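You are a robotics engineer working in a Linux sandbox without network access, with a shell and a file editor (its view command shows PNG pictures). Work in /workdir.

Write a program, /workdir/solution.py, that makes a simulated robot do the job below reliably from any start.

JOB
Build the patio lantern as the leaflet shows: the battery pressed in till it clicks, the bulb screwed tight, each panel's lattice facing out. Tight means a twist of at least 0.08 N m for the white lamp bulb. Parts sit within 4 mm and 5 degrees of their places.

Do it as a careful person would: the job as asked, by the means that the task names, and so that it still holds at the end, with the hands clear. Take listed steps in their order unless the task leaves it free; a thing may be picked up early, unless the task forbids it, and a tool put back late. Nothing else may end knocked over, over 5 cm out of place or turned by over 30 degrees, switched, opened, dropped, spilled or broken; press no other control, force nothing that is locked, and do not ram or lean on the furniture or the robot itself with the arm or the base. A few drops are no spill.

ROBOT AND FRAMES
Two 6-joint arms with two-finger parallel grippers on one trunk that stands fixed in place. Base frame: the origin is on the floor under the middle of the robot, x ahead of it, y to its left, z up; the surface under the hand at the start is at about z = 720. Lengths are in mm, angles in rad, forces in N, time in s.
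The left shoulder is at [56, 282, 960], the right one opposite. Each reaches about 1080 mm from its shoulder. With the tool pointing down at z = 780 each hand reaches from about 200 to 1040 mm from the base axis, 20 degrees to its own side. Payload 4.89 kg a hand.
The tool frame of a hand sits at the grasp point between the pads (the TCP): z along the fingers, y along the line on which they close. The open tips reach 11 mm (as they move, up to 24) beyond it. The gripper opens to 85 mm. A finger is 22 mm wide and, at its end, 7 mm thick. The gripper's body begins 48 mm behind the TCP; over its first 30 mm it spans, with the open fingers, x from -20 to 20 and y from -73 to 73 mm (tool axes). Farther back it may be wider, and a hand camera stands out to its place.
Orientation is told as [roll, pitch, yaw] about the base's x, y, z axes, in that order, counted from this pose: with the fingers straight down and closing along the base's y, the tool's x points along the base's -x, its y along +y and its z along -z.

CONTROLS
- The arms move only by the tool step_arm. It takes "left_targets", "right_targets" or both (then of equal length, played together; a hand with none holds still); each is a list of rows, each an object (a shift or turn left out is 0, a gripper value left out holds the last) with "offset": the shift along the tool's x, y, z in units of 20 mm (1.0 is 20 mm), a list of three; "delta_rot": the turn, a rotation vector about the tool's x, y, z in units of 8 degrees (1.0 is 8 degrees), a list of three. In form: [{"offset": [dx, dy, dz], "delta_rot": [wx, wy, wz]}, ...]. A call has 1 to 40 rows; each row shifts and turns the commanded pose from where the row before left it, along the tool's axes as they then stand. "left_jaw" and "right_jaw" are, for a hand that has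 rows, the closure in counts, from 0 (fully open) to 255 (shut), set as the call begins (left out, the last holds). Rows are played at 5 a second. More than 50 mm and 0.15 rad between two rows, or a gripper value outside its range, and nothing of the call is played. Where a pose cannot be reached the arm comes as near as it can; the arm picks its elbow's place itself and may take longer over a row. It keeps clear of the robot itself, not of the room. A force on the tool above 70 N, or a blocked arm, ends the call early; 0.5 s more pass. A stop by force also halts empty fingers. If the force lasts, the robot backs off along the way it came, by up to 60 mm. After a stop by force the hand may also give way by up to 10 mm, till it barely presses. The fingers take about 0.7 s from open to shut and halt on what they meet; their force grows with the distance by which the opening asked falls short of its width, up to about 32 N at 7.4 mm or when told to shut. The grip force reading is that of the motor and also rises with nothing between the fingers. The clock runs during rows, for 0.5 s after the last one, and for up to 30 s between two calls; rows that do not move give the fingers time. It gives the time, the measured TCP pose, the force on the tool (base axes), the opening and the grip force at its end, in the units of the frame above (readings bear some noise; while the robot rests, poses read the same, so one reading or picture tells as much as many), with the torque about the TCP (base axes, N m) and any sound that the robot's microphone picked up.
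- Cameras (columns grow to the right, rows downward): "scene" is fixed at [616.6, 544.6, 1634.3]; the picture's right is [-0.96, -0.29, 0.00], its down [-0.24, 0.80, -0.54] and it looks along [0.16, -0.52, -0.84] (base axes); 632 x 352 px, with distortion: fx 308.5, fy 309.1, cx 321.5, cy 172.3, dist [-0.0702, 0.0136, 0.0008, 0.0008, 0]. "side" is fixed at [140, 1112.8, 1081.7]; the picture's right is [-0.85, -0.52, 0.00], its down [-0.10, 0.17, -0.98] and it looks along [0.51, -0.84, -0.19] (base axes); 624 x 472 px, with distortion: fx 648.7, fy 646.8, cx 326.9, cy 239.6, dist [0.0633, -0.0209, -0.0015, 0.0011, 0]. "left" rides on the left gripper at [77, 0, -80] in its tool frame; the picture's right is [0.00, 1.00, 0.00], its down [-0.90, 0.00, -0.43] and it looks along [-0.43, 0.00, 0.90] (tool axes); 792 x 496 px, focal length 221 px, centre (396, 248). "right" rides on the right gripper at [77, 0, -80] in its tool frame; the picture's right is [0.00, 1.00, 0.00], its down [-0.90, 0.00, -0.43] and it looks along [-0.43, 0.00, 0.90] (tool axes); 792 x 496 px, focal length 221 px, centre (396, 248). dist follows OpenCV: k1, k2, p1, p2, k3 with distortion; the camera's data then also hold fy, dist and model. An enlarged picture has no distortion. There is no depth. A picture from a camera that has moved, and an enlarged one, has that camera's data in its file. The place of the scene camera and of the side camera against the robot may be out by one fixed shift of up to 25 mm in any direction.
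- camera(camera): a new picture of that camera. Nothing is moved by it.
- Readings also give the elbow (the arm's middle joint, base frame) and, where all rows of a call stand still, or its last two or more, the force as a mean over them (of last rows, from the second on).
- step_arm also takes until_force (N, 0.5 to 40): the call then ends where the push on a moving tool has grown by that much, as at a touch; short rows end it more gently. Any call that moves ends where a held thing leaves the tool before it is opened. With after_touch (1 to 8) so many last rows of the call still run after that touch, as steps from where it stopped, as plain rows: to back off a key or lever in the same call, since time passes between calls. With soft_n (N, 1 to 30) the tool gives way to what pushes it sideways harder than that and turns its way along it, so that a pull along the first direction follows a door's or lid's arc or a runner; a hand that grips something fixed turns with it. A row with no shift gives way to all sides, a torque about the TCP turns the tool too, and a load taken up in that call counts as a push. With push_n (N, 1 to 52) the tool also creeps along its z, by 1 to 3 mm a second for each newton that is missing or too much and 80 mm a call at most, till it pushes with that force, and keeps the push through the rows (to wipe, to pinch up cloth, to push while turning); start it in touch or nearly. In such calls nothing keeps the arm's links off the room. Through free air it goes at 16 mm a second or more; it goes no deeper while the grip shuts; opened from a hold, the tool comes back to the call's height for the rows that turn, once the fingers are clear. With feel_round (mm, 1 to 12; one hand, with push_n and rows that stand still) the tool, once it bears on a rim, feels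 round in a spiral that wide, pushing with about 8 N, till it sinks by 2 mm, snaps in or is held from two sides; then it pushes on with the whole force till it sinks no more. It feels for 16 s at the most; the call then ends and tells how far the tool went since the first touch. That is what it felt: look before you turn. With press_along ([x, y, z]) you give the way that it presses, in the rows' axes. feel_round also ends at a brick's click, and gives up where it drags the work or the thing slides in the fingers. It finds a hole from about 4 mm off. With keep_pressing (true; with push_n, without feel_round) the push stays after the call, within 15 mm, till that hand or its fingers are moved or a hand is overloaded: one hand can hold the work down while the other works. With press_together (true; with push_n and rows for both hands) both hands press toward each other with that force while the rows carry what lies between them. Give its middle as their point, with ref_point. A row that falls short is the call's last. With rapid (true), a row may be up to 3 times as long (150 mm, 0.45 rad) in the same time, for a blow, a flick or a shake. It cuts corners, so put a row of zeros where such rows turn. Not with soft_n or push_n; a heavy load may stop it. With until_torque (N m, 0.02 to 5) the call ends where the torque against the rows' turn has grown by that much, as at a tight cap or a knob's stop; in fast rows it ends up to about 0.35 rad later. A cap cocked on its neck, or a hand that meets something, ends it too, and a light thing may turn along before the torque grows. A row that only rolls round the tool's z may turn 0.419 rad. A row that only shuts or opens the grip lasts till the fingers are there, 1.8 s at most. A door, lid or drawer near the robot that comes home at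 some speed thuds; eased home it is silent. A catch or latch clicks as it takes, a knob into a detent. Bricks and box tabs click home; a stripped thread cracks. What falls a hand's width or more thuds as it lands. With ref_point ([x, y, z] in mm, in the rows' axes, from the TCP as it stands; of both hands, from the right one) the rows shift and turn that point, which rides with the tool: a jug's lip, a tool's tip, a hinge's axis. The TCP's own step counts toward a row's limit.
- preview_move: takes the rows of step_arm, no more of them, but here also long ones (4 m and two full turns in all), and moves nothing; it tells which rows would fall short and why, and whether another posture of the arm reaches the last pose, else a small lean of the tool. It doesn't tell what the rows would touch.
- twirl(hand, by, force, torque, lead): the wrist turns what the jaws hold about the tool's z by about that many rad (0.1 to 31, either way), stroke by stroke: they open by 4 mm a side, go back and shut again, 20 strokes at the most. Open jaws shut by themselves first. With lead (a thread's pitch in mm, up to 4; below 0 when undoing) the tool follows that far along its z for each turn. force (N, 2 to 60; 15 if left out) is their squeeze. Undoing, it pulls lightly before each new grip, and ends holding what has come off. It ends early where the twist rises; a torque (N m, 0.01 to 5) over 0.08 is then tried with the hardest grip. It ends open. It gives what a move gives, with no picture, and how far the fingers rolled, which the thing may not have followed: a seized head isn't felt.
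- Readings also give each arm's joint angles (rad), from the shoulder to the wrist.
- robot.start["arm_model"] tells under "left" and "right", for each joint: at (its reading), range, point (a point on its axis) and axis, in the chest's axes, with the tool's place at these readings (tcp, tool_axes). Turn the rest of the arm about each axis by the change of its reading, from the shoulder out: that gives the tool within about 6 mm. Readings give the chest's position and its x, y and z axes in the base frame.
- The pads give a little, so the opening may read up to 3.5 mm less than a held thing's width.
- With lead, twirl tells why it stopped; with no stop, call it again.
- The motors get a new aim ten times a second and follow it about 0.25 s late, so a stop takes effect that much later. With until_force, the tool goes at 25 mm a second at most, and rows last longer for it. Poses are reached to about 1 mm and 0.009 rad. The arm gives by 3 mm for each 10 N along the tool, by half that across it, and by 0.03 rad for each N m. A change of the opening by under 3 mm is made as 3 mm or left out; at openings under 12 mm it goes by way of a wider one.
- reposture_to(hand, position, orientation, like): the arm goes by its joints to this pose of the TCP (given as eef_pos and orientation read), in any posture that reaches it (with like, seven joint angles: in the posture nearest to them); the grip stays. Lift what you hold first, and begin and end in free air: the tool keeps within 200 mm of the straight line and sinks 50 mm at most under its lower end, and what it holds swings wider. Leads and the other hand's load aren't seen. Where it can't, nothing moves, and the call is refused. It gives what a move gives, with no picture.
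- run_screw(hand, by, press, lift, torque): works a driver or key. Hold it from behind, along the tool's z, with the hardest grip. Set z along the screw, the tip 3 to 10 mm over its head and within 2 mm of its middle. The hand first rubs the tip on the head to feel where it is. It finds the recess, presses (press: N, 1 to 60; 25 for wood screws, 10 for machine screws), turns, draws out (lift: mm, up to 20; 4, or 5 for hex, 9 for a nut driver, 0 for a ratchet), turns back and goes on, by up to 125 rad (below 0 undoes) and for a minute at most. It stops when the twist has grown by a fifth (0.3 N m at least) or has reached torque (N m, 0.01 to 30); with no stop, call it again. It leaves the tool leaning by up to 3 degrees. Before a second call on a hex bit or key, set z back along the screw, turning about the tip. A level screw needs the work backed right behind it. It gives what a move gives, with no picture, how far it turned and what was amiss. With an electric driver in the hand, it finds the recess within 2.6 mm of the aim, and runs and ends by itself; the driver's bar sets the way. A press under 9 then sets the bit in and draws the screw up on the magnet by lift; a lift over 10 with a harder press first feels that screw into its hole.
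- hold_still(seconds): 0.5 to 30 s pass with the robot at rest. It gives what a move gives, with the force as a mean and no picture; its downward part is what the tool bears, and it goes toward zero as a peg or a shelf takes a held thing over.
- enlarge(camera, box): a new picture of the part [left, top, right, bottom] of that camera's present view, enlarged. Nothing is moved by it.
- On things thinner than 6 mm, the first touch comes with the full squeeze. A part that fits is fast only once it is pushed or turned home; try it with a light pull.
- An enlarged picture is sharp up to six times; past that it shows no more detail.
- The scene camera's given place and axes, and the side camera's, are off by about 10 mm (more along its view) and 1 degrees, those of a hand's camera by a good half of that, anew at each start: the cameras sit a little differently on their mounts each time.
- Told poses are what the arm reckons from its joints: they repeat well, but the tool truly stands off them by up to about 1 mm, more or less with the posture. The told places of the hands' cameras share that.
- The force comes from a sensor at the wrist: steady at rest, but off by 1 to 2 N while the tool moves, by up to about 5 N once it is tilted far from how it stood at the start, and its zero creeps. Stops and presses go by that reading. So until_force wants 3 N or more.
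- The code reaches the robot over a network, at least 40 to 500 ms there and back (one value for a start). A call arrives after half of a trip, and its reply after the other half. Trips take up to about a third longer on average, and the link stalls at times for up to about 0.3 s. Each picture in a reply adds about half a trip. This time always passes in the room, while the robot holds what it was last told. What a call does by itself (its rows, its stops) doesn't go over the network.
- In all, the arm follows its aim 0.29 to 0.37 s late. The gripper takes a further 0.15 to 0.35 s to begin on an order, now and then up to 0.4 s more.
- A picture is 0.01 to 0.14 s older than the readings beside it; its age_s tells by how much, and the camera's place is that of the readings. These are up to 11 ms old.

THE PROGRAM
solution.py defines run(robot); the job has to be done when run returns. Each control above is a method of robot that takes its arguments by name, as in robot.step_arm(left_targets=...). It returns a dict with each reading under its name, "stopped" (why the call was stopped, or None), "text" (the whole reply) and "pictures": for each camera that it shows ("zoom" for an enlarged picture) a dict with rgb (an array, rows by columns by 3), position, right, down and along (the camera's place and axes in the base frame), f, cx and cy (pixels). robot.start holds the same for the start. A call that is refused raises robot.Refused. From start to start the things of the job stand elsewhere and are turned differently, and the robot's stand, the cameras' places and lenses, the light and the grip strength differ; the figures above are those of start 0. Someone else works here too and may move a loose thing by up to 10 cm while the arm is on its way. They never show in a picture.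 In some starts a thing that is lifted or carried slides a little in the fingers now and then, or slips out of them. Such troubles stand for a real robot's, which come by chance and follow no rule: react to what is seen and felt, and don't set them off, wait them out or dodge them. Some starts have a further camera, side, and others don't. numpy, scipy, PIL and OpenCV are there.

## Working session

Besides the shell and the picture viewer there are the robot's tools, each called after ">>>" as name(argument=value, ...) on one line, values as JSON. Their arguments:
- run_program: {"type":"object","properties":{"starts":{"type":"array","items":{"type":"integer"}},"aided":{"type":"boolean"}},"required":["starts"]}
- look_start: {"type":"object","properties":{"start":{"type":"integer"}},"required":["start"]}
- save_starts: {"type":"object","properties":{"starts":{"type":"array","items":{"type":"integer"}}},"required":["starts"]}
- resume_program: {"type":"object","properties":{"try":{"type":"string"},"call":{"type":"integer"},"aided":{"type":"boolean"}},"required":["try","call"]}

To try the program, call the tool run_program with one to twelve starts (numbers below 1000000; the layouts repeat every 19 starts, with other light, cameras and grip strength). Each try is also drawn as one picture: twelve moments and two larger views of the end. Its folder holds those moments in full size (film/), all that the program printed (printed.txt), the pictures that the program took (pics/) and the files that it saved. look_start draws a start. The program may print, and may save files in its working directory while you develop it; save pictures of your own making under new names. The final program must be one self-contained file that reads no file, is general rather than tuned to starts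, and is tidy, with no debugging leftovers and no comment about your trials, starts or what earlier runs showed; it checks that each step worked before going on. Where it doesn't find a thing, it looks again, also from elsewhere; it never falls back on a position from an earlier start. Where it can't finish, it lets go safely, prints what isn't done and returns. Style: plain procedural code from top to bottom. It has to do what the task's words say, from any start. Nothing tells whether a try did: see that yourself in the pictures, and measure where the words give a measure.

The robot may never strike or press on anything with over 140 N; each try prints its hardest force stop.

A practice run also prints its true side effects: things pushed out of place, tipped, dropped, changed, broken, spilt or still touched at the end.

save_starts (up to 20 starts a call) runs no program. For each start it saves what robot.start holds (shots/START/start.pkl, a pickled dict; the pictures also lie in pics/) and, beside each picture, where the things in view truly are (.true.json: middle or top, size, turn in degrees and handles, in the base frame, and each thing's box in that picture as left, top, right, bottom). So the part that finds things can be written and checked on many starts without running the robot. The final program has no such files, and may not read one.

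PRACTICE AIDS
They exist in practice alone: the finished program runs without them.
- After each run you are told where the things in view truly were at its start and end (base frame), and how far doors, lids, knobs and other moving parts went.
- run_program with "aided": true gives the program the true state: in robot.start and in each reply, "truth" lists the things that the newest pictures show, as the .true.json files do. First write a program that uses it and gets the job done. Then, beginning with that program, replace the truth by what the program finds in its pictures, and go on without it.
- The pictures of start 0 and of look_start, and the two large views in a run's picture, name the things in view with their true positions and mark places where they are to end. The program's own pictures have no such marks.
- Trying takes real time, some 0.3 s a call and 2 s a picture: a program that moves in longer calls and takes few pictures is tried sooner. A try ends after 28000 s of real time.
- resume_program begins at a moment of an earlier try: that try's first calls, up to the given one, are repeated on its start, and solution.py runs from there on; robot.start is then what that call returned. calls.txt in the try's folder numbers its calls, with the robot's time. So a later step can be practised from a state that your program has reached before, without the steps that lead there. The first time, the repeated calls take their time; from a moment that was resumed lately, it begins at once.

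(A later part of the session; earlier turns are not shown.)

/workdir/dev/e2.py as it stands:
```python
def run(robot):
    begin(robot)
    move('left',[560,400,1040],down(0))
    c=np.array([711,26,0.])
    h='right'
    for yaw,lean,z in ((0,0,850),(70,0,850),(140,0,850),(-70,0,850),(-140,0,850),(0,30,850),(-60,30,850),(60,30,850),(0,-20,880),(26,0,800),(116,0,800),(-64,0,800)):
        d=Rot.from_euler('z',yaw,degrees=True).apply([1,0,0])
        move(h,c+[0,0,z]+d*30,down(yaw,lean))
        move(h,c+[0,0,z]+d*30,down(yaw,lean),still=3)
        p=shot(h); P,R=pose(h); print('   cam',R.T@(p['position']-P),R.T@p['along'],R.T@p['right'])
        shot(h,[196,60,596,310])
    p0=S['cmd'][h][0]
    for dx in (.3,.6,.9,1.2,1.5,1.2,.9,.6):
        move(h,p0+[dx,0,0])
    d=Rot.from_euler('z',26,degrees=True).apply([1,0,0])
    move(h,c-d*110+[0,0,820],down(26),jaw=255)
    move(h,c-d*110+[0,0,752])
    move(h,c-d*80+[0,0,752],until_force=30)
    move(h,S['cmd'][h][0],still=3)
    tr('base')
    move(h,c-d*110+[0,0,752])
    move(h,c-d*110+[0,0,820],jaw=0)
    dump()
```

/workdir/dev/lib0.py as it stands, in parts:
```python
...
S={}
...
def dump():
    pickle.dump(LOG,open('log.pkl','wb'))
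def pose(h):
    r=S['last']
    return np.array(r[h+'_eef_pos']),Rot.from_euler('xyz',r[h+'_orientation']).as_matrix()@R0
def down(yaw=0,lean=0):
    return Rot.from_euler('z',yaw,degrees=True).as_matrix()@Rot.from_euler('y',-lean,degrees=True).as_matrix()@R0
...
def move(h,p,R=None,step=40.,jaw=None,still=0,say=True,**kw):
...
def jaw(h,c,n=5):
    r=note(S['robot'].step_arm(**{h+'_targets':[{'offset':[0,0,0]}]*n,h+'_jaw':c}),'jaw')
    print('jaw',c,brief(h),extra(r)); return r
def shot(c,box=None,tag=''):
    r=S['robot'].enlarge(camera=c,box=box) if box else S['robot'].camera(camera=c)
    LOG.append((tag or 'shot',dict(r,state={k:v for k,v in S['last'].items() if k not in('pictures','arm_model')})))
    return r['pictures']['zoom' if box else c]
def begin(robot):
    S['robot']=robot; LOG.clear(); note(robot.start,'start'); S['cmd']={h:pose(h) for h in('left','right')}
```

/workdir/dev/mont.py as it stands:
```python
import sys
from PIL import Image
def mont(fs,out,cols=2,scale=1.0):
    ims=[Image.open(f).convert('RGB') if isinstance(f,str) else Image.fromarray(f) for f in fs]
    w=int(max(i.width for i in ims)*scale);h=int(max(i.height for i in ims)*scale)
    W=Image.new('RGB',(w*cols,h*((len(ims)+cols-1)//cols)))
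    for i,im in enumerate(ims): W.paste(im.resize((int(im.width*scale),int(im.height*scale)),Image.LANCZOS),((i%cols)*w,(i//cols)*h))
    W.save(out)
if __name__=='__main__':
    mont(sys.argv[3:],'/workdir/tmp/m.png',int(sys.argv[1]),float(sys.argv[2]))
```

>>> run_program(starts=[1], aided=true)

```text
start 1: the program ran to its end; ended at 69 s after 64 calls; force stops 1, the hardest at 70 N; side effects: none; picture: runs/004_start1/film.png
truly, at the start (base frame, mm): lantern base middle [711.0, 26.0, 743.0], turned 26.0 degrees; grooved post middle [888.0, -105.0, 808.0], turned -85.0 degrees; grooved post middle [894.0, -166.0, 808.0], turned -85.0 degrees; grooved post middle [899.0, -228.0, 808.0], turned -85.0 degrees; grooved post middle [905.0, -290.0, 808.0], turned -85.0 degrees; lattice panel middle [912.0, 309.0, 797.0], turned 0.0 degrees; lattice panel middle [912.0, 249.0, 797.0], turned 0.0 degrees; lattice panel middle [911.0, 189.0, 797.0], turned 0.0 degrees; lattice panel middle [911.0, 129.0, 797.0], turned 0.0 degrees; lantern roof middle [707.0, -349.0, 748.0], turned 106.0 degrees; green battery pack middle [661.0, 282.0, 731.0], turned -152.0 degrees; white lamp bulb middle [767.0, 482.0, 738.0], turned 110.0 degrees; post holder middle [897.0, -197.0, 737.0], turned 5.0 degrees
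truly, at the end (base frame, mm): lantern base middle [685.0, -34.0, 743.0], turned 25.0 degrees; grooved post middle [888.0, -105.0, 808.0], turned -85.0 degrees; grooved post middle [894.0, -166.0, 808.0], turned -85.0 degrees; grooved post middle [899.0, -228.0, 808.0], turned -85.0 degrees; grooved post middle [905.0, -290.0, 808.0], turned -85.0 degrees; lattice panel middle [912.0, 309.0, 797.0], turned 0.0 degrees; lattice panel middle [912.0, 249.0, 797.0], turned 0.0 degrees; lattice panel middle [911.0, 189.0, 797.0], turned 0.0 degrees; lattice panel middle [911.0, 129.0, 797.0], turned 0.0 degrees; lantern roof middle [707.0, -349.0, 748.0], turned 106.0 degrees; green battery pack middle [661.0, 282.0, 731.0], turned -152.0 degrees; white lamp bulb middle [767.0, 482.0, 738.0], turned 110.0 degrees; post holder middle [897.0, -197.0, 737.0], turned 5.0 degrees; panel holder middle [911.0, 223.0, 734.0], turned 0.0 degrees
51  0.764 -0.4  ] [ 0.02 -0.31 -0.23] t=53.6 F=[-0.3, -0.1, -0.3] T=[0.02, -0.03, 0.0] open=85.0 gf=0.0 []
move right [725.051  -0.964 800.   ] err [ 0.249  0.264 -0.9  ] [ 0.02 -0.31 -0.23] t=54.5 F=[-0.1, -0.1, -0.1] T=[0.01, 0.01, 0.0] open=85.0 gf=0.0 []
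move right [725.351  -0.964 800.   ] err [-0.151  0.464 -0.7  ] [ 0.02 -0.31 -0.23] t=55.4 F=[-0.1, -0.2, -0.1] T=[0.02, 0.0, -0.01] open=85.0 gf=0.1 []
move right [725.651  -0.964 800.   ] err [-0.451  0.464 -0.7  ] [ 0.02 -0.31 -0.23] t=56.3 F=[-0.2, -0.1, 0.1] T=[0.01, -0.01, 0.0] open=85.0 gf=0.0 []
move right [725.351  -0.964 800.   ] err [-0.151  0.464 -0.7  ] [ 0.02 -0.31 -0.23] t=57.1 F=[0.1, -0.1, 0.2] T=[0.02, 0.02, 0.0] open=85.0 gf=0.1 []
move right [725.051  -0.964 800.   ] err [ 0.149  0.464 -0.7  ] [ 0.02 -0.31 -0.23] t=58.0 F=[-0.1, -0.1, 0.0] T=[0.01, 0.01, 0.0] open=85.0 gf=0.0 []
move right [724.751  -0.964 800.   ] err [ 0.449  0.464 -0.7  ] [ 0.02 -0.31 -0.23] t=58.9 F=[0.0, -0.1, -0.1] T=[0.01, 0.02, 0.0] open=85.0 gf=0.0 []
move right [612.133 -22.221 820.   ] err [ 0.167  0.721 -1.1  ] [-0.18 -0.28 -0.27] t=62.2 F=[-0.6, 0.0, -0.6] T=[0.01, -0.07, -0.03] open=0.0 gf=21.7 []
move right [612.133 -22.221 752.   ] err [-0.233  1.221 21.9  ] [-0.15 -0.07 -0.39] t=63.4 F=[-1.3, 0.9, 0.4] T=[-0.09, -0.09, 0.0] open=0.0 gf=18.5 ['stops so far: 1, the hardest at 70 N', 'stopped in row 2 (right hand): the force on the tool passed its limit at 70 N (the readings are from after the stop); the commanded pose is now the measured one']
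move right [639.096  -9.07  752.   ] err [-17.696  -7.53   21.6  ] [-0.05  0.1   0.  ] t=65.0 F=[0.2, 0.5, 1.0] T=[-0.01, -0.03, -0.02] open=0.0 gf=21.4 ['stops so far: 1, the hardest at 70 N', "stopped in row 1 (right hand): the force on the tool changed by as much as was asked; the commanded pose now lies on the row's line, as far along as the tool got"]
move right [621.4 -16.6 773.6] err [-0.1 -0.1  0. ] [0. 0. 0.] t=66.5 F=[-0.2, 0.4, 0.1] T=[-0.07, -0.02, -0.01] open=0.0 gf=21.6 ['stops so far: 1, the hardest at 70 N']
truth base [([685.0, -34.0, 743.0], 25.0, 0, [720.0, 767.0])]
move right [612.133 -22.221 752.   ] err [ 8.567  5.221 22.1  ] [ 0.75 -1.42  0.  ] t=67.5 F=[13.1, 10.0, 41.4] T=[0.05, 0.09, -0.01] open=0.0 gf=16.8 ['stops so far: 1, the hardest at 70 N']
move right [612.133 -22.221 820.   ] err [ 0.467 -0.479 -0.4  ] [-0.05 -0.15 -0.11] t=69.2 F=[-0.4, 0.7, 0.0] T=[-0.09, -0.04, -0.03] open=85.0 gf=0.1 ['stops so far: 1, the hardest at 70 N']
```

```bash
cd /workdir; cut -c1-330 runs/004_start1/printed.txt
```

```text
move left [ 560.  400. 1040.] err [0.  0.1 0.9] [-0.4  0.   0. ] t=2.1 F=[-0.1, -0.3, -0.2] T=[0.03, -0.05, 0.02] open=85.0 gf=0.1 []
move right [741.  26. 850.] err [-0.6  0.8  0.4] [-0.23  0.11  0.  ] t=4.8 F=[-0.3, -0.1, -0.3] T=[0.02, -0.06, 0.0] open=85.0 gf=0.1 []
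move right [741.  26. 850.] err [-0.8  0.   0.4] [0. 0. 0.] t=6.3 F=[0.2, 0.3, -0.2] T=[-0.06, 0.03, -0.01] open=85.0 gf=0.2 []
   cam [ 76.5   0.1 -80.2] [-0.431  0.001  0.902] [-0.001  1.    -0.001]
move right [721.261  54.191 850.   ] err [-0.061 -0.591  0.7  ] [ 0.    0.   -0.04] t=9.2 F=[0.1, 0.4, 0.0] T=[-0.04, 0.01, -0.01] open=85.0 gf=0.1 []
move right [721.261  54.191 850.   ] err [-0.061 -0.491  0.7  ] [ 0.   0.  -0.1] t=10.7 F=[0.0, -0.1, -0.1] T=[0.01, 0.0, -0.01] open=85.0 gf=0.0 []
   cam [ 76.781   0.015 -80.2  ] [-0.432 -0.     0.902] [-0.  1.  0.]
move right [688.019  45.284 850.   ] err [-0.019 -0.084  0.1  ] [ 0.09 -0.07  0.2 ] t=13.6 F=[-0.3, 0.3, -0.2] T=[-0.04, -0.03, -0.02] open=85.0 gf=0.1 []
move right [688.019  45.284 850.   ] err [ 0.381 -0.084  0.2  ] [0.16 0.01 0.09] t=15.1 F=[0.1, 0.2, -0.3] T=[-0.03, 0.02, -0.02] open=85.0 gf=0.0 []
   cam [ 76.943  -0.252 -80.254] [-0.43  -0.001  0.903] [-0.001  1.     0.001]
move right [721.261  -2.191 850.   ] err [-19.461  28.791   0.2  ] [ -0.09   0.11 -89.51] t=17.8 F=[0.5, 0.3, -0.4] T=[-0.04, 0.07, -0.01] open=85.0 gf=0.1 ['right hand out of reach, approached as far as the arm can: row 9 (row 9: joint 6 at its end (1 is at the shoulder); short by 2.0 mm and 0.07 rad)']
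move right [721.261  -2.191 850.   ] err [-19.561  28.991   0.3  ] [ -0.09   0.11 -89.63] t=18.7 F=[0.3, 0.4, -0.3] T=[-0.04, 0.05, -0.01] open=85.0 gf=0.1 ['right hand out of reach, approached as far as the arm can: row 1 (row 1: joint 6 at its end (1 is at the shoulder); short by 3.0 mm and 0.122 rad)']
   cam [ 77.228   0.072 -80.155] [-0.43  -0.001  0.903] [0.    1.    0.001]
move right [688.019   6.716 850.   ] err [12.781 21.284  0.3  ] [ -0.15  -0.42 -19.57] t=19.8 F=[-0.2, 0.0, -0.1] T=[-0.01, -0.04, -0.01] open=85.0 gf=0.2 ['right hand out of reach, approached as far as the arm can: row 1 (row 1: joint 6 at its end (1 is at the shoulder); short by 8.0 mm and 0.105 rad)']
move right [688.019   6.716 850.   ] err [12.781 21.184  0.3  ] [ -0.05  -0.36 -19.57] t=20.7 F=[-0.2, 0.1, -0.2] T=[-0.02, -0.04, -0.01] open=85.0 gf=0.0 ['right hand out of reach, approached as far as the arm can: row 1 (row 1: joint 6 at its end (1 is at the shoulder); short by 8.0 mm and 0.105 rad)']
   cam [ 77.426   0.094 -80.114] [-0.43  -0.001  0.903] [-0.001  1.     0.001]
move right [741.  26. 850.] err [-41.1   3.1   0.3] [  41.3     6.66 -154.07] t=21.8 F=[-0.1, 0.2, -0.3] T=[-0.04, -0.03, 0.0] open=85.0 gf=0.1 ['right hand out of reach, approached as far as the arm can: row 1 (row 1: joint 6 at its end (1 is at the shoulder); short by 3.0 mm and 0.122 rad)']
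move right [741.  26. 850.] err [-41.9   4.7   0.4] [  41.58    5.83 -153.86] t=22.7 F=[-0.1, -0.2, -0.7] T=[0.03, -0.03, -0.02] open=85.0 gf=0.1 ['right hand out of reach, approached as far as the arm can: row 1 (row 1: joint 6 at its end (1 is at the shoulder); short by 3.0 mm and 0.122 rad)']
   cam [ 77.305   0.092 -80.119] [-0.429 -0.001  0.903] [-0.     1.     0.001]
move right [726.      0.019 850.   ] err [-26.7    30.681   0.6  ] [ 31.1  -12.83 -95.69] t=23.8 F=[0.0, -0.1, -0.5] T=[0.02, -0.01, -0.02] open=85.0 gf=0.1 ['right hand out of reach, approached as far as the arm can: row 1 (row 1: joint 6 at its end (1 is at the shoulder); short by 4.0 mm and 0.122 rad)']
move right [726.      0.019 850.   ] err [-27.1    31.781   0.5  ] [ 30.54 -13.24 -95.6 ] t=24.7 F=[-0.5, -0.3, -0.6] T=[0.03, -0.08, -0.01] open=85.0 gf=0.0 ['right hand out of reach, approached as far as the arm can: row 1 (row 1: joint 6 at its end (1 is at the shoulder); short by 4.0 mm and 0.122 rad)']
   cam [ 77.26   -0.371 -80.227] [-0.428 -0.002  0.904] [-0.001  1.     0.001]
move right [726.     51.981 850.   ] err [0.2   0.519 0.4  ] [ 0.22 -0.24 -0.07] t=29.7 F=[-0.7, 0.3, 1.7] T=[-0.17, -0.07, -0.04] open=85.0 gf=0.1 []
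move right [726.     51.981 850.   ] err [0.3   0.319 0.5  ] [ 0.07 -0.27 -0.13] t=31.2 F=[-0.6, 0.3, 1.8] T=[-0.17, -0.06, -0.03] open=85.0 gf=0.0 []
   cam [ 76.658  -0.282 -80.01 ] [-0.432  0.001  0.902] [ 0.  1. -0.]
move right [741.  26. 880.] err [0.1 0.6 0. ] [-0.   -0.52 -0.11] t=34.3 F=[0.4, -0.1, -0.5] T=[-0.03, 0.12, -0.01] open=85.0 gf=0.1 []
move right [741.  26. 880.] err [ 0.3  0.4 -0.3] [ 0.  -0.4  0. ] t=35.8 F=[0.1, -0.2, -0.5] T=[-0.01, 0.07, -0.03] open=85.0 gf=0.1 []
   cam [ 76.872  -0.1   -80.268] [-0.431  0.001  0.902] [ 0.001  1.    -0.001]
move right [737.964  39.151 800.   ] err [-0.064 -0.251 -0.2  ] [ 0.15 -0.05  0.13] t=37.7 F=[-0.6, -0.2, 0.0] T=[0.02, -0.09, -0.02] open=85.0 gf=0.0 []
move right [737.964  39.151 800.   ] err [-0.164 -0.251 -0.3  ] [ 0.2  -0.16  0.13] t=39.2 F=[-0.4, -0.3, 0.2] T=[0.02, -0.05, -0.02] open=85.0 gf=0.0 []
   cam [ 76.424   0.155 -80.206] [-0.431 -0.     0.903] [-0.002  1.    -0.001]
move right [697.849  52.964 800.   ] err [ 0.151  0.236 -0.5  ] [ 0.15 -0.18 -0.09] t=42.7 F=[0.1, -0.4, -0.1] T=[0.07, 0.0, -0.01] open=85.0 gf=0.1 []
move right [697.849  52.964 800.   ] err [ 0.351  0.136 -0.6  ] [ 0.15 -0.05 -0.21] t=44.2 F=[0.1, -0.6, -0.2] T=[0.09, 0.0, 0.0] open=85.0 gf=0.0 []
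   cam [ 76.768  -0.077 -80.354] [-0.43  -0.002  0.903] [-0.001  1.     0.002]
move right [724.151  -0.964 800.   ] err [ 0.149  0.764 -0.5  ] [ 0.02 -0.31 -0.34] t=50.1 F=[-0.3, 0.0, -0.2] T=[0.01, -0.03, 0.0] open=85.0 gf=0.1 []
move right [724.151  -0.964 800.   ] err [ 0.149  0.764 -0.4  ] [ 0.02 -0.31 -0.23] t=51.6 F=[0.0, 0.1, -0.3] T=[-0.01, 0.0, 0.0] open=85.0 gf=0.0 []
   cam [ 76.856   0.272 -79.954] [-0.43   0.002  0.903] [ 0.     1.    -0.003]
move right [724.451  -0.964 800.   ] err [-0.151  0.764 -0.4  ] [ 0.02 -0.31 -0.23] t=52.7 F=[-0.1, 0.2, -0.4] T=[-0.02, 0.0, 0.0] open=85.0 gf=0.0 []
move right [724.751  -0.964 800.   ] err [-0.451  0.764 -0.4  ] [ 0.02 -0.31 -0.23] t=53.6 F=[-0.3, -0.1, -0.3] T=[0.02, -0.03, 0.0] open=85.0 gf=0.0 []
move right [725.051  -0.964 800.   ] err [ 0.249  0.264 -0.9  ] [ 0.02 -0.31 -0.23] t=54.5 F=[-0.1, -0.1, -0.1] T=[0.01, 0.01, 0.0] open=85.0 gf=0.0 []
move right [725.351  -0.964 800.   ] err [-0.151  0.464 -0.7  ] [ 0.02 -0.31 -0.23] t=55.4 F=[-0.1, -0.2, -0.1] T=[0.02, 0.0, -0.01] open=85.0 gf=0.1 []
move right [725.651  -0.964 800.   ] err [-0.451  0.464 -0.7  ] [ 0.02 -0.31 -0.23] t=56.3 F=[-0.2, -0.1, 0.1] T=[0.01, -0.01, 0.0] open=85.0 gf=0.0 []
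move right [725.351  -0.964 800.   ] err [-0.151  0.464 -0.7  ] [ 0.02 -0.31 -0.23] t=57.1 F=[0.1, -0.1, 0.2] T=[0.02, 0.02, 0.0] open=85.0 gf=0.1 []
move right [725.051  -0.964 800.   ] err [ 0.149  0.464 -0.7  ] [ 0.02 -0.31 -0.23] t=58.0 F=[-0.1, -0.1, 0.0] T=[0.01, 0.01, 0.0] open=85.0 gf=0.0 []
move right [724.751  -0.964 800.   ] err [ 0.449  0.464 -0.7  ] [ 0.02 -0.31 -0.23] t=58.9 F=[0.0, -0.1, -0.1] T=[0.01, 0.02, 0.0] open=85.0 gf=0.0 []
move right [612.133 -22.221 820.   ] err [ 0.167  0.721 -1.1  ] [-0.18 -0.28 -0.27] t=62.2 F=[-0.6, 0.0, -0.6] T=[0.01, -0.07, -0.03] open=0.0 gf=21.7 []
move right [612.133 -22.221 752.   ] err [-0.233  1.221 21.9  ] [-0.15 -0.07 -0.39] t=63.4 F=[-1.3, 0.9, 0.4] T=[-0.09, -0.09, 0.0] open=0.0 gf=18.5 ['stops so far: 1, the hardest at 70 N', 'stopped in row 2 (right hand): the force on the tool passed its limit at 70 N (the readings are from after the stop); the commanded pose is
move right [639.096  -9.07  752.   ] err [-17.696  -7.53   21.6  ] [-0.05  0.1   0.  ] t=65.0 F=[0.2, 0.5, 1.0] T=[-0.01, -0.03, -0.02] open=0.0 gf=21.4 ['stops so far: 1, the hardest at 70 N', "stopped in row 1 (right hand): the force on the tool changed by as much as was asked; the commanded pose now lies on the row's line, as
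move right [621.4 -16.6 773.6] err [-0.1 -0.1  0. ] [0. 0. 0.] t=66.5 F=[-0.2, 0.4, 0.1] T=[-0.07, -0.02, -0.01] open=0.0 gf=21.6 ['stops so far: 1, the hardest at 70 N']
truth base [([685.0, -34.0, 743.0], 25.0, 0, [720.0, 767.0])]
move right [612.133 -22.221 752.   ] err [ 8.567  5.221 22.1  ] [ 0.75 -1.42  0.  ] t=67.5 F=[13.1, 10.0, 41.4] T=[0.05, 0.09, -0.01] open=0.0 gf=16.8 ['stops so far: 1, the hardest at 70 N']
move right [612.133 -22.221 820.   ] err [ 0.467 -0.479 -0.4  ] [-0.05 -0.15 -0.11] t=69.2 F=[-0.4, 0.7, 0.0] T=[-0.09, -0.04, -0.03] open=85.0 gf=0.1 ['stops so far: 1, the hardest at 70 N']
```

```bash
cd /workdir; python3 - <<'E'
import pickle
L=pickle.load(open('runs/004_start1/log.pkl','rb'))
prev=None
for i,(tag,r) in enumerate(L):
    b=[(t['centre'],t['yaw']) for t in r.get('truth',[]) if 'base' in t['name']]
    if b!=prev: print(i,tag,r.get('time_s'),b,r.get('right_eef_pos'))
    prev=b
print([ (k) for k in L[4][1]])
print(L[4][1]['text'])
print(L[5][1]['text'])
E
python3 dev/mont.py 3 0.66 $(ls runs/004_start1/pics/*zoom.png | sed -n '1p;2p;3p;8p;9p;10p')
```

```text
0 start 0.0 [([711.0, 26.0, 743.0], 26.0)] [600.8, -318.8, 988.5]
38 move 37.7 [([685.0, -34.0, 743.0], 25.0)] [737.9, 38.9, 799.8]
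['stopped', 'text', 'taken', 'truth', 'pictures', 'state']
taken
1.98 times; it has an f, cx and cy of its own
```

View /workdir/tmp/m.png

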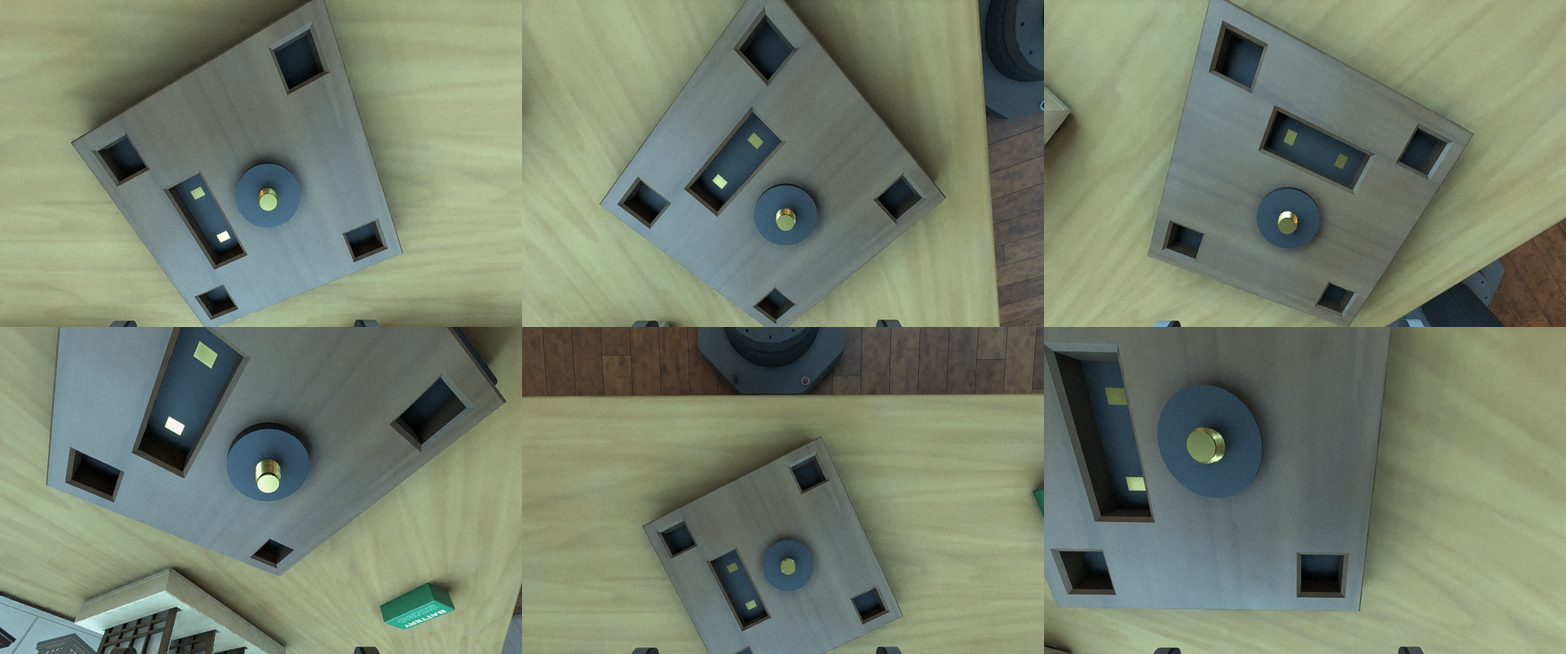

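```bash
cd /workdir; cat > dev/u.py <<'E'
import pickle,numpy as np,cv2,sys
from scipy.spatial.transform import Rotation as Rot
from PIL import Image
np.set_printoptions(precision=3,suppress=True,linewidth=170)
R0=np.diag([-1.,1,-1])
def load(run): 
    import glob
    return pickle.load(open(glob.glob(f'/workdir/runs/{run}_*/log.pkl')[0],'rb'))
def proj(p,X):
    d=np.asarray(X,float)-p['position']
    z=d@p['along']
    return np.stack([p['cx']+p['f']*(d@p['right'])/z,p['cy']+p['f']*(d@p['down'])/z],-1)
def rect(p,o,ex,ey,w,h,res):
    u,v=np.meshgrid(np.arange(-w/2,w/2,res),np.arange(h/2,-h/2,-res))
    X=np.array(o)+u[...,None]*np.array(ex)+v[...,None]*np.array(ey)
    q=proj(p,X).astype(np.float32)-.5
    return cv2.remap(p['rgb'],q[...,0],q[...,1],cv2.INTER_CUBIC)
def grid(im,w,h,res,step=10):
    im=im.copy()
    for x in np.arange(-(w//2//step)*step,w/2,step):
        c=int(round((x+w/2)/res)); im[::4,c]=(255,0,0); cv2.putText(im,str(int(x)),(c+1,10),0,.33,(255,255,0))
    for y in np.arange(-(h//2//step)*step,h/2,step):
        c=min(int(round((h/2-y)/res)),im.shape[0]-1); im[c,::4]=(255,0,0); cv2.putText(im,str(int(y)),(1,c-1),0,.33,(255,255,0))
    return im
def save(im,f='/workdir/tmp/m.png'): Image.fromarray(im).save(f)
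E
python3 - <<'E'
import sys; sys.path.insert(0,'dev')
from u import *
L=load('004')
Z=[r['pictures']['zoom'] for t,r in L if 'zoom' in r.get('pictures',{})]
a=np.radians(26);ex=[np.cos(a),np.sin(a),0];ey=[-np.sin(a),np.cos(a),0]
save(np.hstack([grid(rect(Z[i],[711,26,750],ex,ey,190,190,.25),190,190,.25) for i in (0,2)]))
E
```

```text
(no output)
```

View /workdir/tmp/m.png

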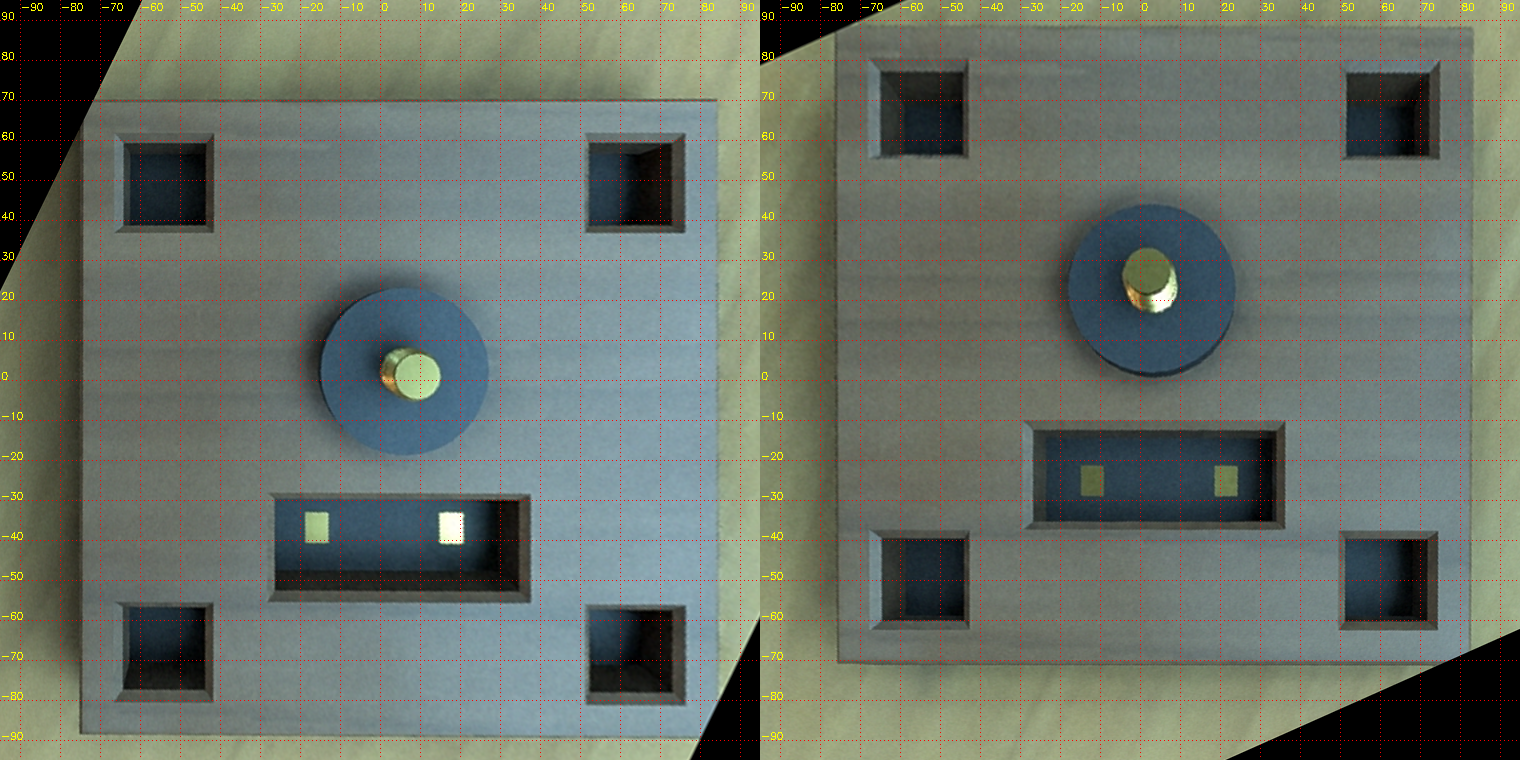

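```bash
cd /workdir; cat > dev/fit0.py <<'E'
from u import *
from scipy.optimize import least_squares
MOUNT_P=np.array([77.,0,-80]); a_=np.arctan2(0.4305,0.9026)
MOUNT_R=np.array([[0,1,0],[-np.cos(a_),0,-np.sin(a_)],[-np.sin(a_),0,np.cos(a_)]]).T
def rv(w): return Rot.from_rotvec(w).as_matrix()
def mkview(p,blur=1.0):
    A=np.array([p['right'],p['down'],p['along']]).T; U,_,V=np.linalg.svd(A); A=U@V
    return dict(rgb=p['rgb'],img=cv2.GaussianBlur(np.log(p['rgb'].astype(np.float32)+12),(0,0),blur),R=A,c=np.array(p['position'],float),f=p['f'],cx=p['cx'],cy=p['cy'])
def pr(v,X,e=None):
    R,c=v['R'],v['c']
    if e is not None: c=c+R@e[:3]; R=R@rv(e[3:6])
    d=(X-c)@R
    return d[:,:2]/d[:,2:]*v['f']+[v['cx'],v['cy']]
def seg(a,b,n):
    a,b=np.array(a,float),np.array(b,float); t=np.linspace(.1,.9,n)[:,None]
    return np.c_[a+(b-a)*t,np.tile((b-a)/np.linalg.norm(b-a),(n,1))]
def rectl(cx,cy,hx,hy,z,n):
    c=[(cx-hx,cy-hy,z),(cx+hx,cy-hy,z),(cx+hx,cy+hy,z),(cx-hx,cy+hy,z)]
    return np.vstack([seg(c[i],c[(i+1)%4],n) for i in range(4)])
def circ(cx,cy,r,z,n):
    t=np.arange(n)*2*np.pi/n
    return np.c_[cx+r*np.cos(t),cy+r*np.sin(t),0*t+z,-np.sin(t),np.cos(t),0*t]
def search(v,q,t,reach,thr=.03):
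    n=np.c_[-t[:,1],t[:,0]]; s=np.arange(-reach-1,reach+1.01,.5); k=np.array([-3,-1.5,0,1.5,3])
    P=(q[:,None,None]+s[None,:,None,None]*n[:,None,None]+k[None,None,:,None]*t[:,None,None]-.5).astype(np.float32)
    I=cv2.remap(v['img'],P[...,0].reshape(len(q),-1),P[...,1].reshape(len(q),-1),cv2.INTER_LINEAR,borderMode=cv2.BORDER_REPLICATE).reshape(len(q),len(s),len(k),3).mean(2)
    g=np.linalg.norm(I[:,2:]-I[:,:-2],axis=2); s=s[1:-1]
    pk=(g[:,1:-1]>g[:,:-2])&(g[:,1:-1]>=g[:,2:])&(g[:,1:-1]>thr)
    sc=np.where(pk,np.sqrt(g[:,1:-1])*np.exp(-.5*(s[1:-1]/(reach*.5))**2),0)
    j=sc.argmax(1)+1; i=np.arange(len(q)); a,b,c=g[i,j-1],g[i,j],g[i,j+1]
    off=s[j]+.25*(a-c)/np.minimum(a-2*b+c,-1e-6)
    H,W=v['img'].shape[:2]
    ok=(sc.max(1)>0)&(q[:,0]>4)&(q[:,0]<W-4)&(q[:,1]>4)&(q[:,1]<H-4)
    return q+off[:,None]*n,n,ok
def fit(views,model,x,reaches,prior=None,verbose=False):
    # model(x,i)->(world pts N x 6, eye)
    x=np.array(x,float)
    for reach in reaches:
        obs=[]
        for i,v in enumerate(views):
            M,e=model(x,i); q=pr(v,M[:,:3],e); t=pr(v,M[:,:3]+M[:,3:]*.5,e)-q; t/=np.linalg.norm(t,axis=1,keepdims=True)
            obs.append(search(v,q,t,reach))
        def parts(x):
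            out=[]
            for i,(v,(Q,n,ok)) in enumerate(zip(views,obs)):
                M,e=model(x,i); out.append(((pr(v,M[:,:3],e)-Q)*n).sum(1)[ok])
            return out
        def res(x):
            return np.concatenate(parts(x)+([prior(x)] if prior else []))
        x=least_squares(res,x,loss='cauchy',f_scale=max(.5,reach/6),x_scale='jac',max_nfev=15).x
        if verbose: print(reach,[(len(r),round(float(np.median(abs(r))),2)) for r in parts(x)])
    return x
def place(M,p,R): return np.c_[M[:,:3]@R.T+p,M[:,3:]@R.T]
def draw(v,M,e=None,col=(255,0,0)):
    im=v['rgb'].copy()
    for q in pr(v,M[:,:3],e): cv2.circle(im,(int((q[0]-.5)*8),int((q[1]-.5)*8)),6,col,-1,cv2.LINE_AA,3)
    return im
E
cat > tmp/b1.py <<'E'
import sys; sys.path.insert(0,'dev')
from fit0 import *
L=load('004')
Z=[(mkview(r['pictures']['zoom']),r['state']) for t,r in L if 'zoom' in r.get('pictures',{})]
idx=[0,1,2,3,5,7,8]
V=[Z[i][0] for i in idx]
def base(d):
    hw,s,so,sy,sx,sh,by,br,bz,tr,tz,top=d
    return np.vstack([rectl(0,0,hw,hw,0,20)]+[rectl(a*s,b*s,so,so,0,6) for a in(-1,1) for b in (-1,1)]+[rectl(0,sy,sx,sh,0,8),circ(0,by,br,bz,24),circ(0,by,tr,tz,12)])+[0,0,top,0,0,0]
d0=np.array([79,58.5,12.5,-33,32.5,13.5,12,20.5,5,5.3,17,750.])
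# per view init by planar pose
M0=base(d0); P=[]
for v in V:
    best=None
    gx=cv2.Sobel(v['img'],cv2.CV_32F,1,0);gy=cv2.Sobel(v['img'],cv2.CV_32F,0,1);G=cv2.GaussianBlur(np.minimum(np.sqrt((gx**2+gy**2).sum(2)),1),(0,0),3)
    for dx in np.arange(-16,17,1.):
        for dy in np.arange(-16,17,1.):
            q=pr(v,place(M0,[711+dx,26+dy,0],rv([0,0,np.radians(26)]))[:,:3]).astype(int); ok=(q[:,0]>=0)&(q[:,0]<792)&(q[:,1]>=0)&(q[:,1]<496)
            s=G[q[ok,1],q[ok,0]].sum()
            if best is None or s>best[0]: best=(s,dx,dy)
    m=lambda x,i:(place(M0-[0,0,750,0,0,0],x[:3],rv(x[3:6])@rv([0,0,np.radians(26)])),None)
    x=fit([v],m,[711+best[1],26+best[2],750,0,0,0],[14,10,6,4,3]); P.append(x); print(best,x)
# hand-eye init
def r0(y):
    out=[]
    for v,x in zip(V,P):
        A=place(M0-[0,0,750,0,0,0],x[:3],rv(x[3:6])@rv([0,0,np.radians(26)]))[::10,:3]; B=place(M0,[y[6],y[7],y[9]],rv([0,0,y[8]]))[::10,:3]
        out.append((pr(v,A)-pr(v,B,y[:6])).ravel())
    return np.concatenate(out)
y=least_squares(r0,[0,0,0,0,0,0,711,26,.45,0],x_scale='jac').x; print(y,np.std(r0(y)))
for mode in ('cam','tcp'):
    VV=[]
    for i in idx:
        v,st=Z[i]; v=dict(v)
        if mode=='tcp':
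            R=Rot.from_euler('xyz',st['right_orientation']).as_matrix()@R0; v['c']=st['right_eef_pos']+R@MOUNT_P; v['R']=R@MOUNT_R
        VV.append(v)
    m=lambda x,i:(place(base(x[9:]),[x[6],x[7],0],rv([0,0,x[8]])),x[:6])
    x=fit(VV,m,np.r_[y[:9],d0[:-1],750+y[9]],[10,6,4,3,3],verbose=True); print(mode,x[:3],np.degrees(x[3:6]),x[6:8],np.degrees(x[8]),x[9:])
    for i,v in enumerate(VV):
        mm=lambda z,_:(place(base(x[9:])-[0,0,x[-1],0,0,0],z[:3],rv(z[3:6])@rv([0,0,x[8]])),x[:6])
        z=fit([v],mm,[x[6],x[7],x[-1],0,0,0],[5,3,2]); print('   ',z[:3]-[x[6],x[7],x[-1]],np.degrees(z[3:]))
save(np.hstack([draw(VV[i],*m(x,i)) for i in (0,5)]))
E
time python3 tmp/b1.py
```

```text
(np.float32(134.97377), np.float64(8.0), np.float64(-6.0)) [718.997  19.645 750.531  -0.006  -0.016  -0.001]
(np.float32(128.83856), np.float64(9.0), np.float64(4.0)) [720.192  30.6   750.649   0.014  -0.005   0.   ]
(np.float32(124.15072), np.float64(-1.0), np.float64(9.0)) [710.352  35.295 750.821   0.011  -0.     -0.001]
(np.float32(122.39551), np.float64(-8.0), np.float64(3.0)) [703.549  29.423 751.733  -0.001   0.01   -0.002]
(np.float32(123.933334), np.float64(-8.0), np.float64(3.0)) [703.329  29.397 751.414  -0.002   0.011  -0.003]
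(np.float32(80.82544), np.float64(11.0), np.float64(4.0)) [719.692  27.858 753.963  -0.001  -0.015  -0.007]
(np.float32(116.10023), np.float64(8.0), np.float64(-6.0)) [719.422  19.603 748.446  -0.003  -0.023   0.   ]
[  4.616  -5.03   -1.601   0.01    0.007   0.005 711.959  26.038   0.451  -0.287] 0.4765645967999581
10 [(243, 0.56), (242, 0.69), (244, 0.73), (233, 0.69), (234, 0.67), (190, 0.49), (206, 0.59)]
6 [(243, 0.46), (242, 0.53), (244, 0.51), (233, 0.6), (234, 0.68), (191, 0.4), (206, 0.56)]
4 [(241, 0.31), (229, 0.32), (240, 0.43), (231, 0.37), (234, 0.45), (186, 0.26), (205, 0.4)]
3 [(238, 0.28), (223, 0.25), (239, 0.31), (221, 0.27), (225, 0.29), (183, 0.16), (197, 0.33)]
3 [(237, 0.27), (222, 0.22), (237, 0.28), (221, 0.27), (225, 0.31), (183, 0.16), (197, 0.31)]
cam [ 6.092 -5.042 -1.458] [0.596 0.015 0.23 ] [711.863  25.851] 25.733404498820704 [ 78.669  58.436  12.384 -33.13   32.644  12.613  12.094  20.093   5.647   5.088  16.792 749.795]
    [-0.011 -0.001 -0.006] [-0.046 -0.034 -0.009]
    [ 0.021 -0.006  0.069] [0.419 0.14  0.025]
    [-0.078 -0.077 -0.163] [ 0.245 -0.07   0.003]
    [ 0.03   0.01  -0.105] [-0.11  -0.014  0.016]
    [-0.1   -0.012 -0.173] [-0.192 -0.09   0.045]
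    [-0.006 -0.057  0.108] [0.01  0.037 0.028]
    [-0.103  0.038 -0.4  ] [-0.344 -0.088  0.06 ]
10 [(243, 0.72), (242, 0.76), (244, 0.8), (234, 0.88), (234, 1.1), (191, 0.7), (206, 0.51)]
6 [(243, 0.55), (242, 0.54), (244, 0.56), (233, 0.75), (234, 0.8), (191, 0.6), (206, 0.57)]
4 [(239, 0.36), (230, 0.35), (240, 0.5), (233, 0.48), (234, 0.71), (183, 0.36), (206, 0.39)]
3 [(237, 0.32), (222, 0.34), (240, 0.39), (220, 0.45), (225, 0.55), (185, 0.27), (197, 0.29)]
3 [(237, 0.33), (222, 0.35), (237, 0.37), (216, 0.44), (225, 0.5), (185, 0.25), (197, 0.27)]
tcp [ 6.286 -4.471 -0.222] [ 0.726 -0.028  0.24 ] [711.393  25.666] 25.719105760280417 [ 77.893  57.884  12.259 -32.993  32.319  12.314  11.972  19.877   5.71    5.031  16.823 750.326]
    [-0.06   0.06   0.001] [-0.145  0.137  0.019]
    [ 0.179 -0.054  0.049] [0.179 0.18  0.034]
    [-0.13  -0.046 -0.16 ] [ 0.2   -0.106  0.038]
    [ 0.148 -0.1   -0.093] [-0.13  -0.056 -0.012]
    [-0.231 -0.053 -0.02 ] [-0.201 -0.104  0.05 ]
    [-0.007  0.027  0.023] [-0.17   0.113 -0.016]
    [-0.004  0.131 -0.222] [-0.431  0.105  0.019]
real	0m10.998s
user	0m17.917s
sys	0m0.182s
```

View /workdir/tmp/m.png

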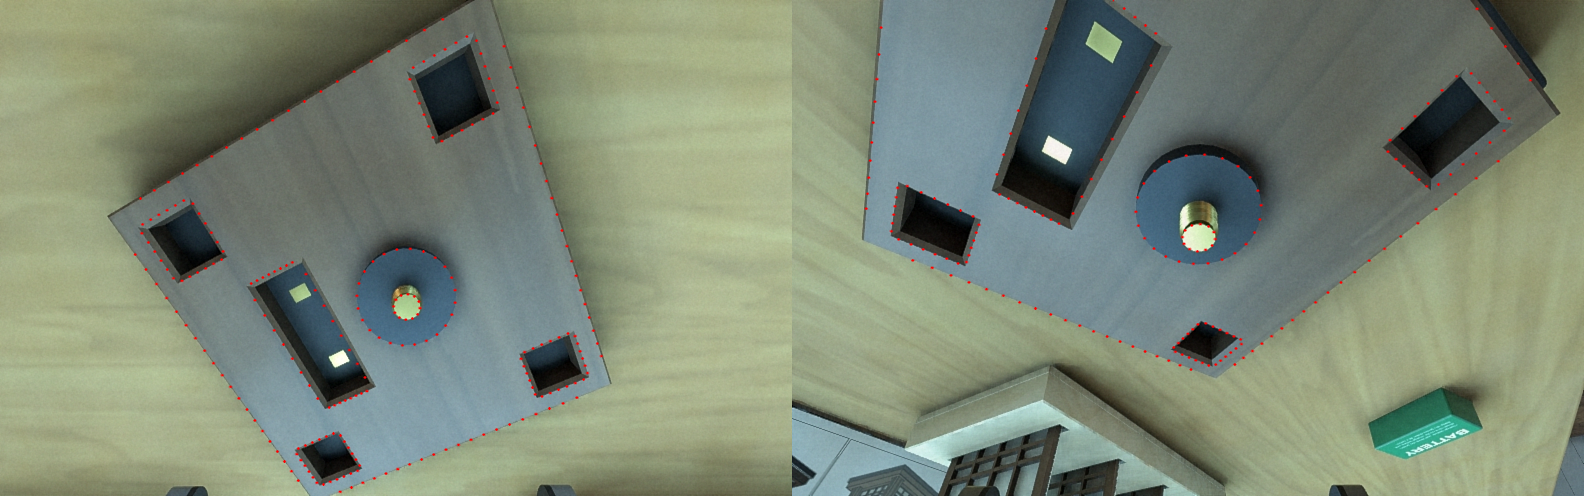

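```bash
cd /workdir; cat >> dev/lib0.py <<'E'
def things(name,cam='scene'):
    r=S['robot'].camera(camera=cam)
    return [t for t in r.get('truth',[]) if name in t['name']]
def Z(a): return Rot.from_euler('z',a,degrees=True).as_matrix()
def cnt(w): return int(round(255*(1-w/85.)))
def zoom_at(h,X,k=4,tag=''):
    p,R=pose(h); c=p+R@[77,0,-80]; d=R.T@(np.array(X,float)-c)
    z=d@[-.4305,0,.9026]; u=396+221.1*d[1]/z; v=248+221.1*(d@[-.9026,0,-.4305])/z
    w,hh=396/k,248/k; u=np.clip(u,w,792-w); v=np.clip(v,hh,496-hh)
    return shot(h,[int(u-w),int(v-hh),int(u+w),int(v+hh)],tag)
E
cat > dev/e3.py <<'E'
def run(robot):
    begin(robot)
    h='right'
    move('left',[560,330,1040],down(0))
    b=things('base')[0]; c=np.array(b['centre'])*[1,1,0]; boss=c+Z(b['yaw'])@[0,12,0]
    move(h,boss+[0,0,800],down(b['yaw']),jaw=cnt(56))
    b=things('base',h)[0]; c=np.array(b['centre'])*[1,1,0]; boss=c+Z(b['yaw'])@[0,12,0]; print(b)
    move(h,boss+[0,0,800],down(b['yaw']))
    move(h,boss+[0,0,773.5],until_force=10)
    jaw(h,255,2)
    move(h,boss+[0,0,783.5],step=5,still=4)
    print(things('base',h))
    move(h,boss+[-70,0,783.5],step=15,still=3)
    move(h,boss+[-70,0,773.5],step=5,still=3)
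    print(things('base',h))
    jaw(h,cnt(56),2)
    move(h,boss+[-70,0,950])
    # roof
    t=things('roof',h)[0]; c=np.array(t['centre'])*[1,1,0]; y=(t['yaw']+45)%90-45
    move(h,c+[0,0,900],down(y),jaw=cnt(50)); zoom_at(h,c+[0,0,750],2)
    move(h,c+[0,0,800]); t=things('roof',h)[0]; c=np.array(t['centre'])*[1,1,0]; print(t)
    move(h,c+[0,0,800]); move(h,c+[0,0,778],until_force=10)
    jaw(h,255,2)
    move(h,c+[0,0,900],still=3)
    move(h,[560,-130,1000],down(y))
    R=Rot.from_euler('x',70,degrees=True).as_matrix()@down(y)
    move(h,[560,-130,1000],R)
    move('left',[560,130,1000],Rot.from_euler('x',-70,degrees=True).as_matrix()@down(0))
    P,Rr=pose(h); zoom_at('left',P+Rr[:,2]*50,3); shot('left')
    move('left',[560,330,1040],down(0))
    move(h,[560,-130,1000],down(y))
    move(h,c+[0,0,900]); move(h,c+[0,0,790]); move(h,c+[0,0,770],until_force=8); jaw(h,cnt(50),2); move(h,c+[0,0,980])
    # posts
    for k in range(2):
        ps=sorted([t for t in things('post',h) if t['name']=='grooved post' and t['foot_top_z'][1]<888],key=lambda t:-t['centre'][1]); t=ps[0]; print(t)
        c=np.array(t['centre'])*[1,1,0]; y=(t['yaw']+45)%90-45
        move(h,c+[0,0,940],down(y),jaw=cnt(40)); zoom_at(h,c+[0,0,886],6)
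        move(h,c+[0,0,876],until_force=10); jaw(h,255,2)
        move(h,c+[0,0,930],still=3); shot(h)
        b=things('base',h)[0]; so=np.array(b['centre'])*[1,1,0]+Z(b['yaw'])@[58*(1-2*k),58,0]; yb=(b['yaw']+45)%90-45
        move(h,c+[0,0,1060]);move(h,so+[0,0,1060],down(yb))
        move(h,so+[0,0,902],down(yb),still=2); zoom_at(h,so+[0,0,750],5)
        move(h,so+[0,0,870],until_force=10,step=5); move(h,S['cmd'][h][0],still=3)
        move(h,S['cmd'][h][0],still=5,push_n=20)
        jaw(h,cnt(40),2); move(h,so+[0,0,1000]); move(h,[650,-200,1000],down(0))
        print([(t['centre'],t['yaw'],t['tilt'],t['foot_top_z']) for t in things('grooved',h)])
    h='left'
    t=sorted(things('lattice',h),key=lambda t:t['centre'][1])[0]; c=np.array(t['centre'])*[1,1,0]
    move(h,c+[0,0,920],down(t['yaw'])); zoom_at(h,c+[0,0,867],2)
    move(h,c+[0,-20,930],down(t['yaw']+90)); zoom_at(h,c+[0,0,820],2)
    t=things('bulb',h) or things('bulb'); t=t[0]; c=np.array(t['centre'])*[1,1,0]
    move(h,c+[0,0,950],down(0))
    for y in (-81,99):
        move(h,c+Z(y)@[-100,0,830],down(y)); zoom_at(h,c+[0,0,738],4); move(h,c+[0,0,950],down(0))
    dump()
E
cat dev/lib0.py dev/e3.py > solution.py
```

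```text
(no output)
```

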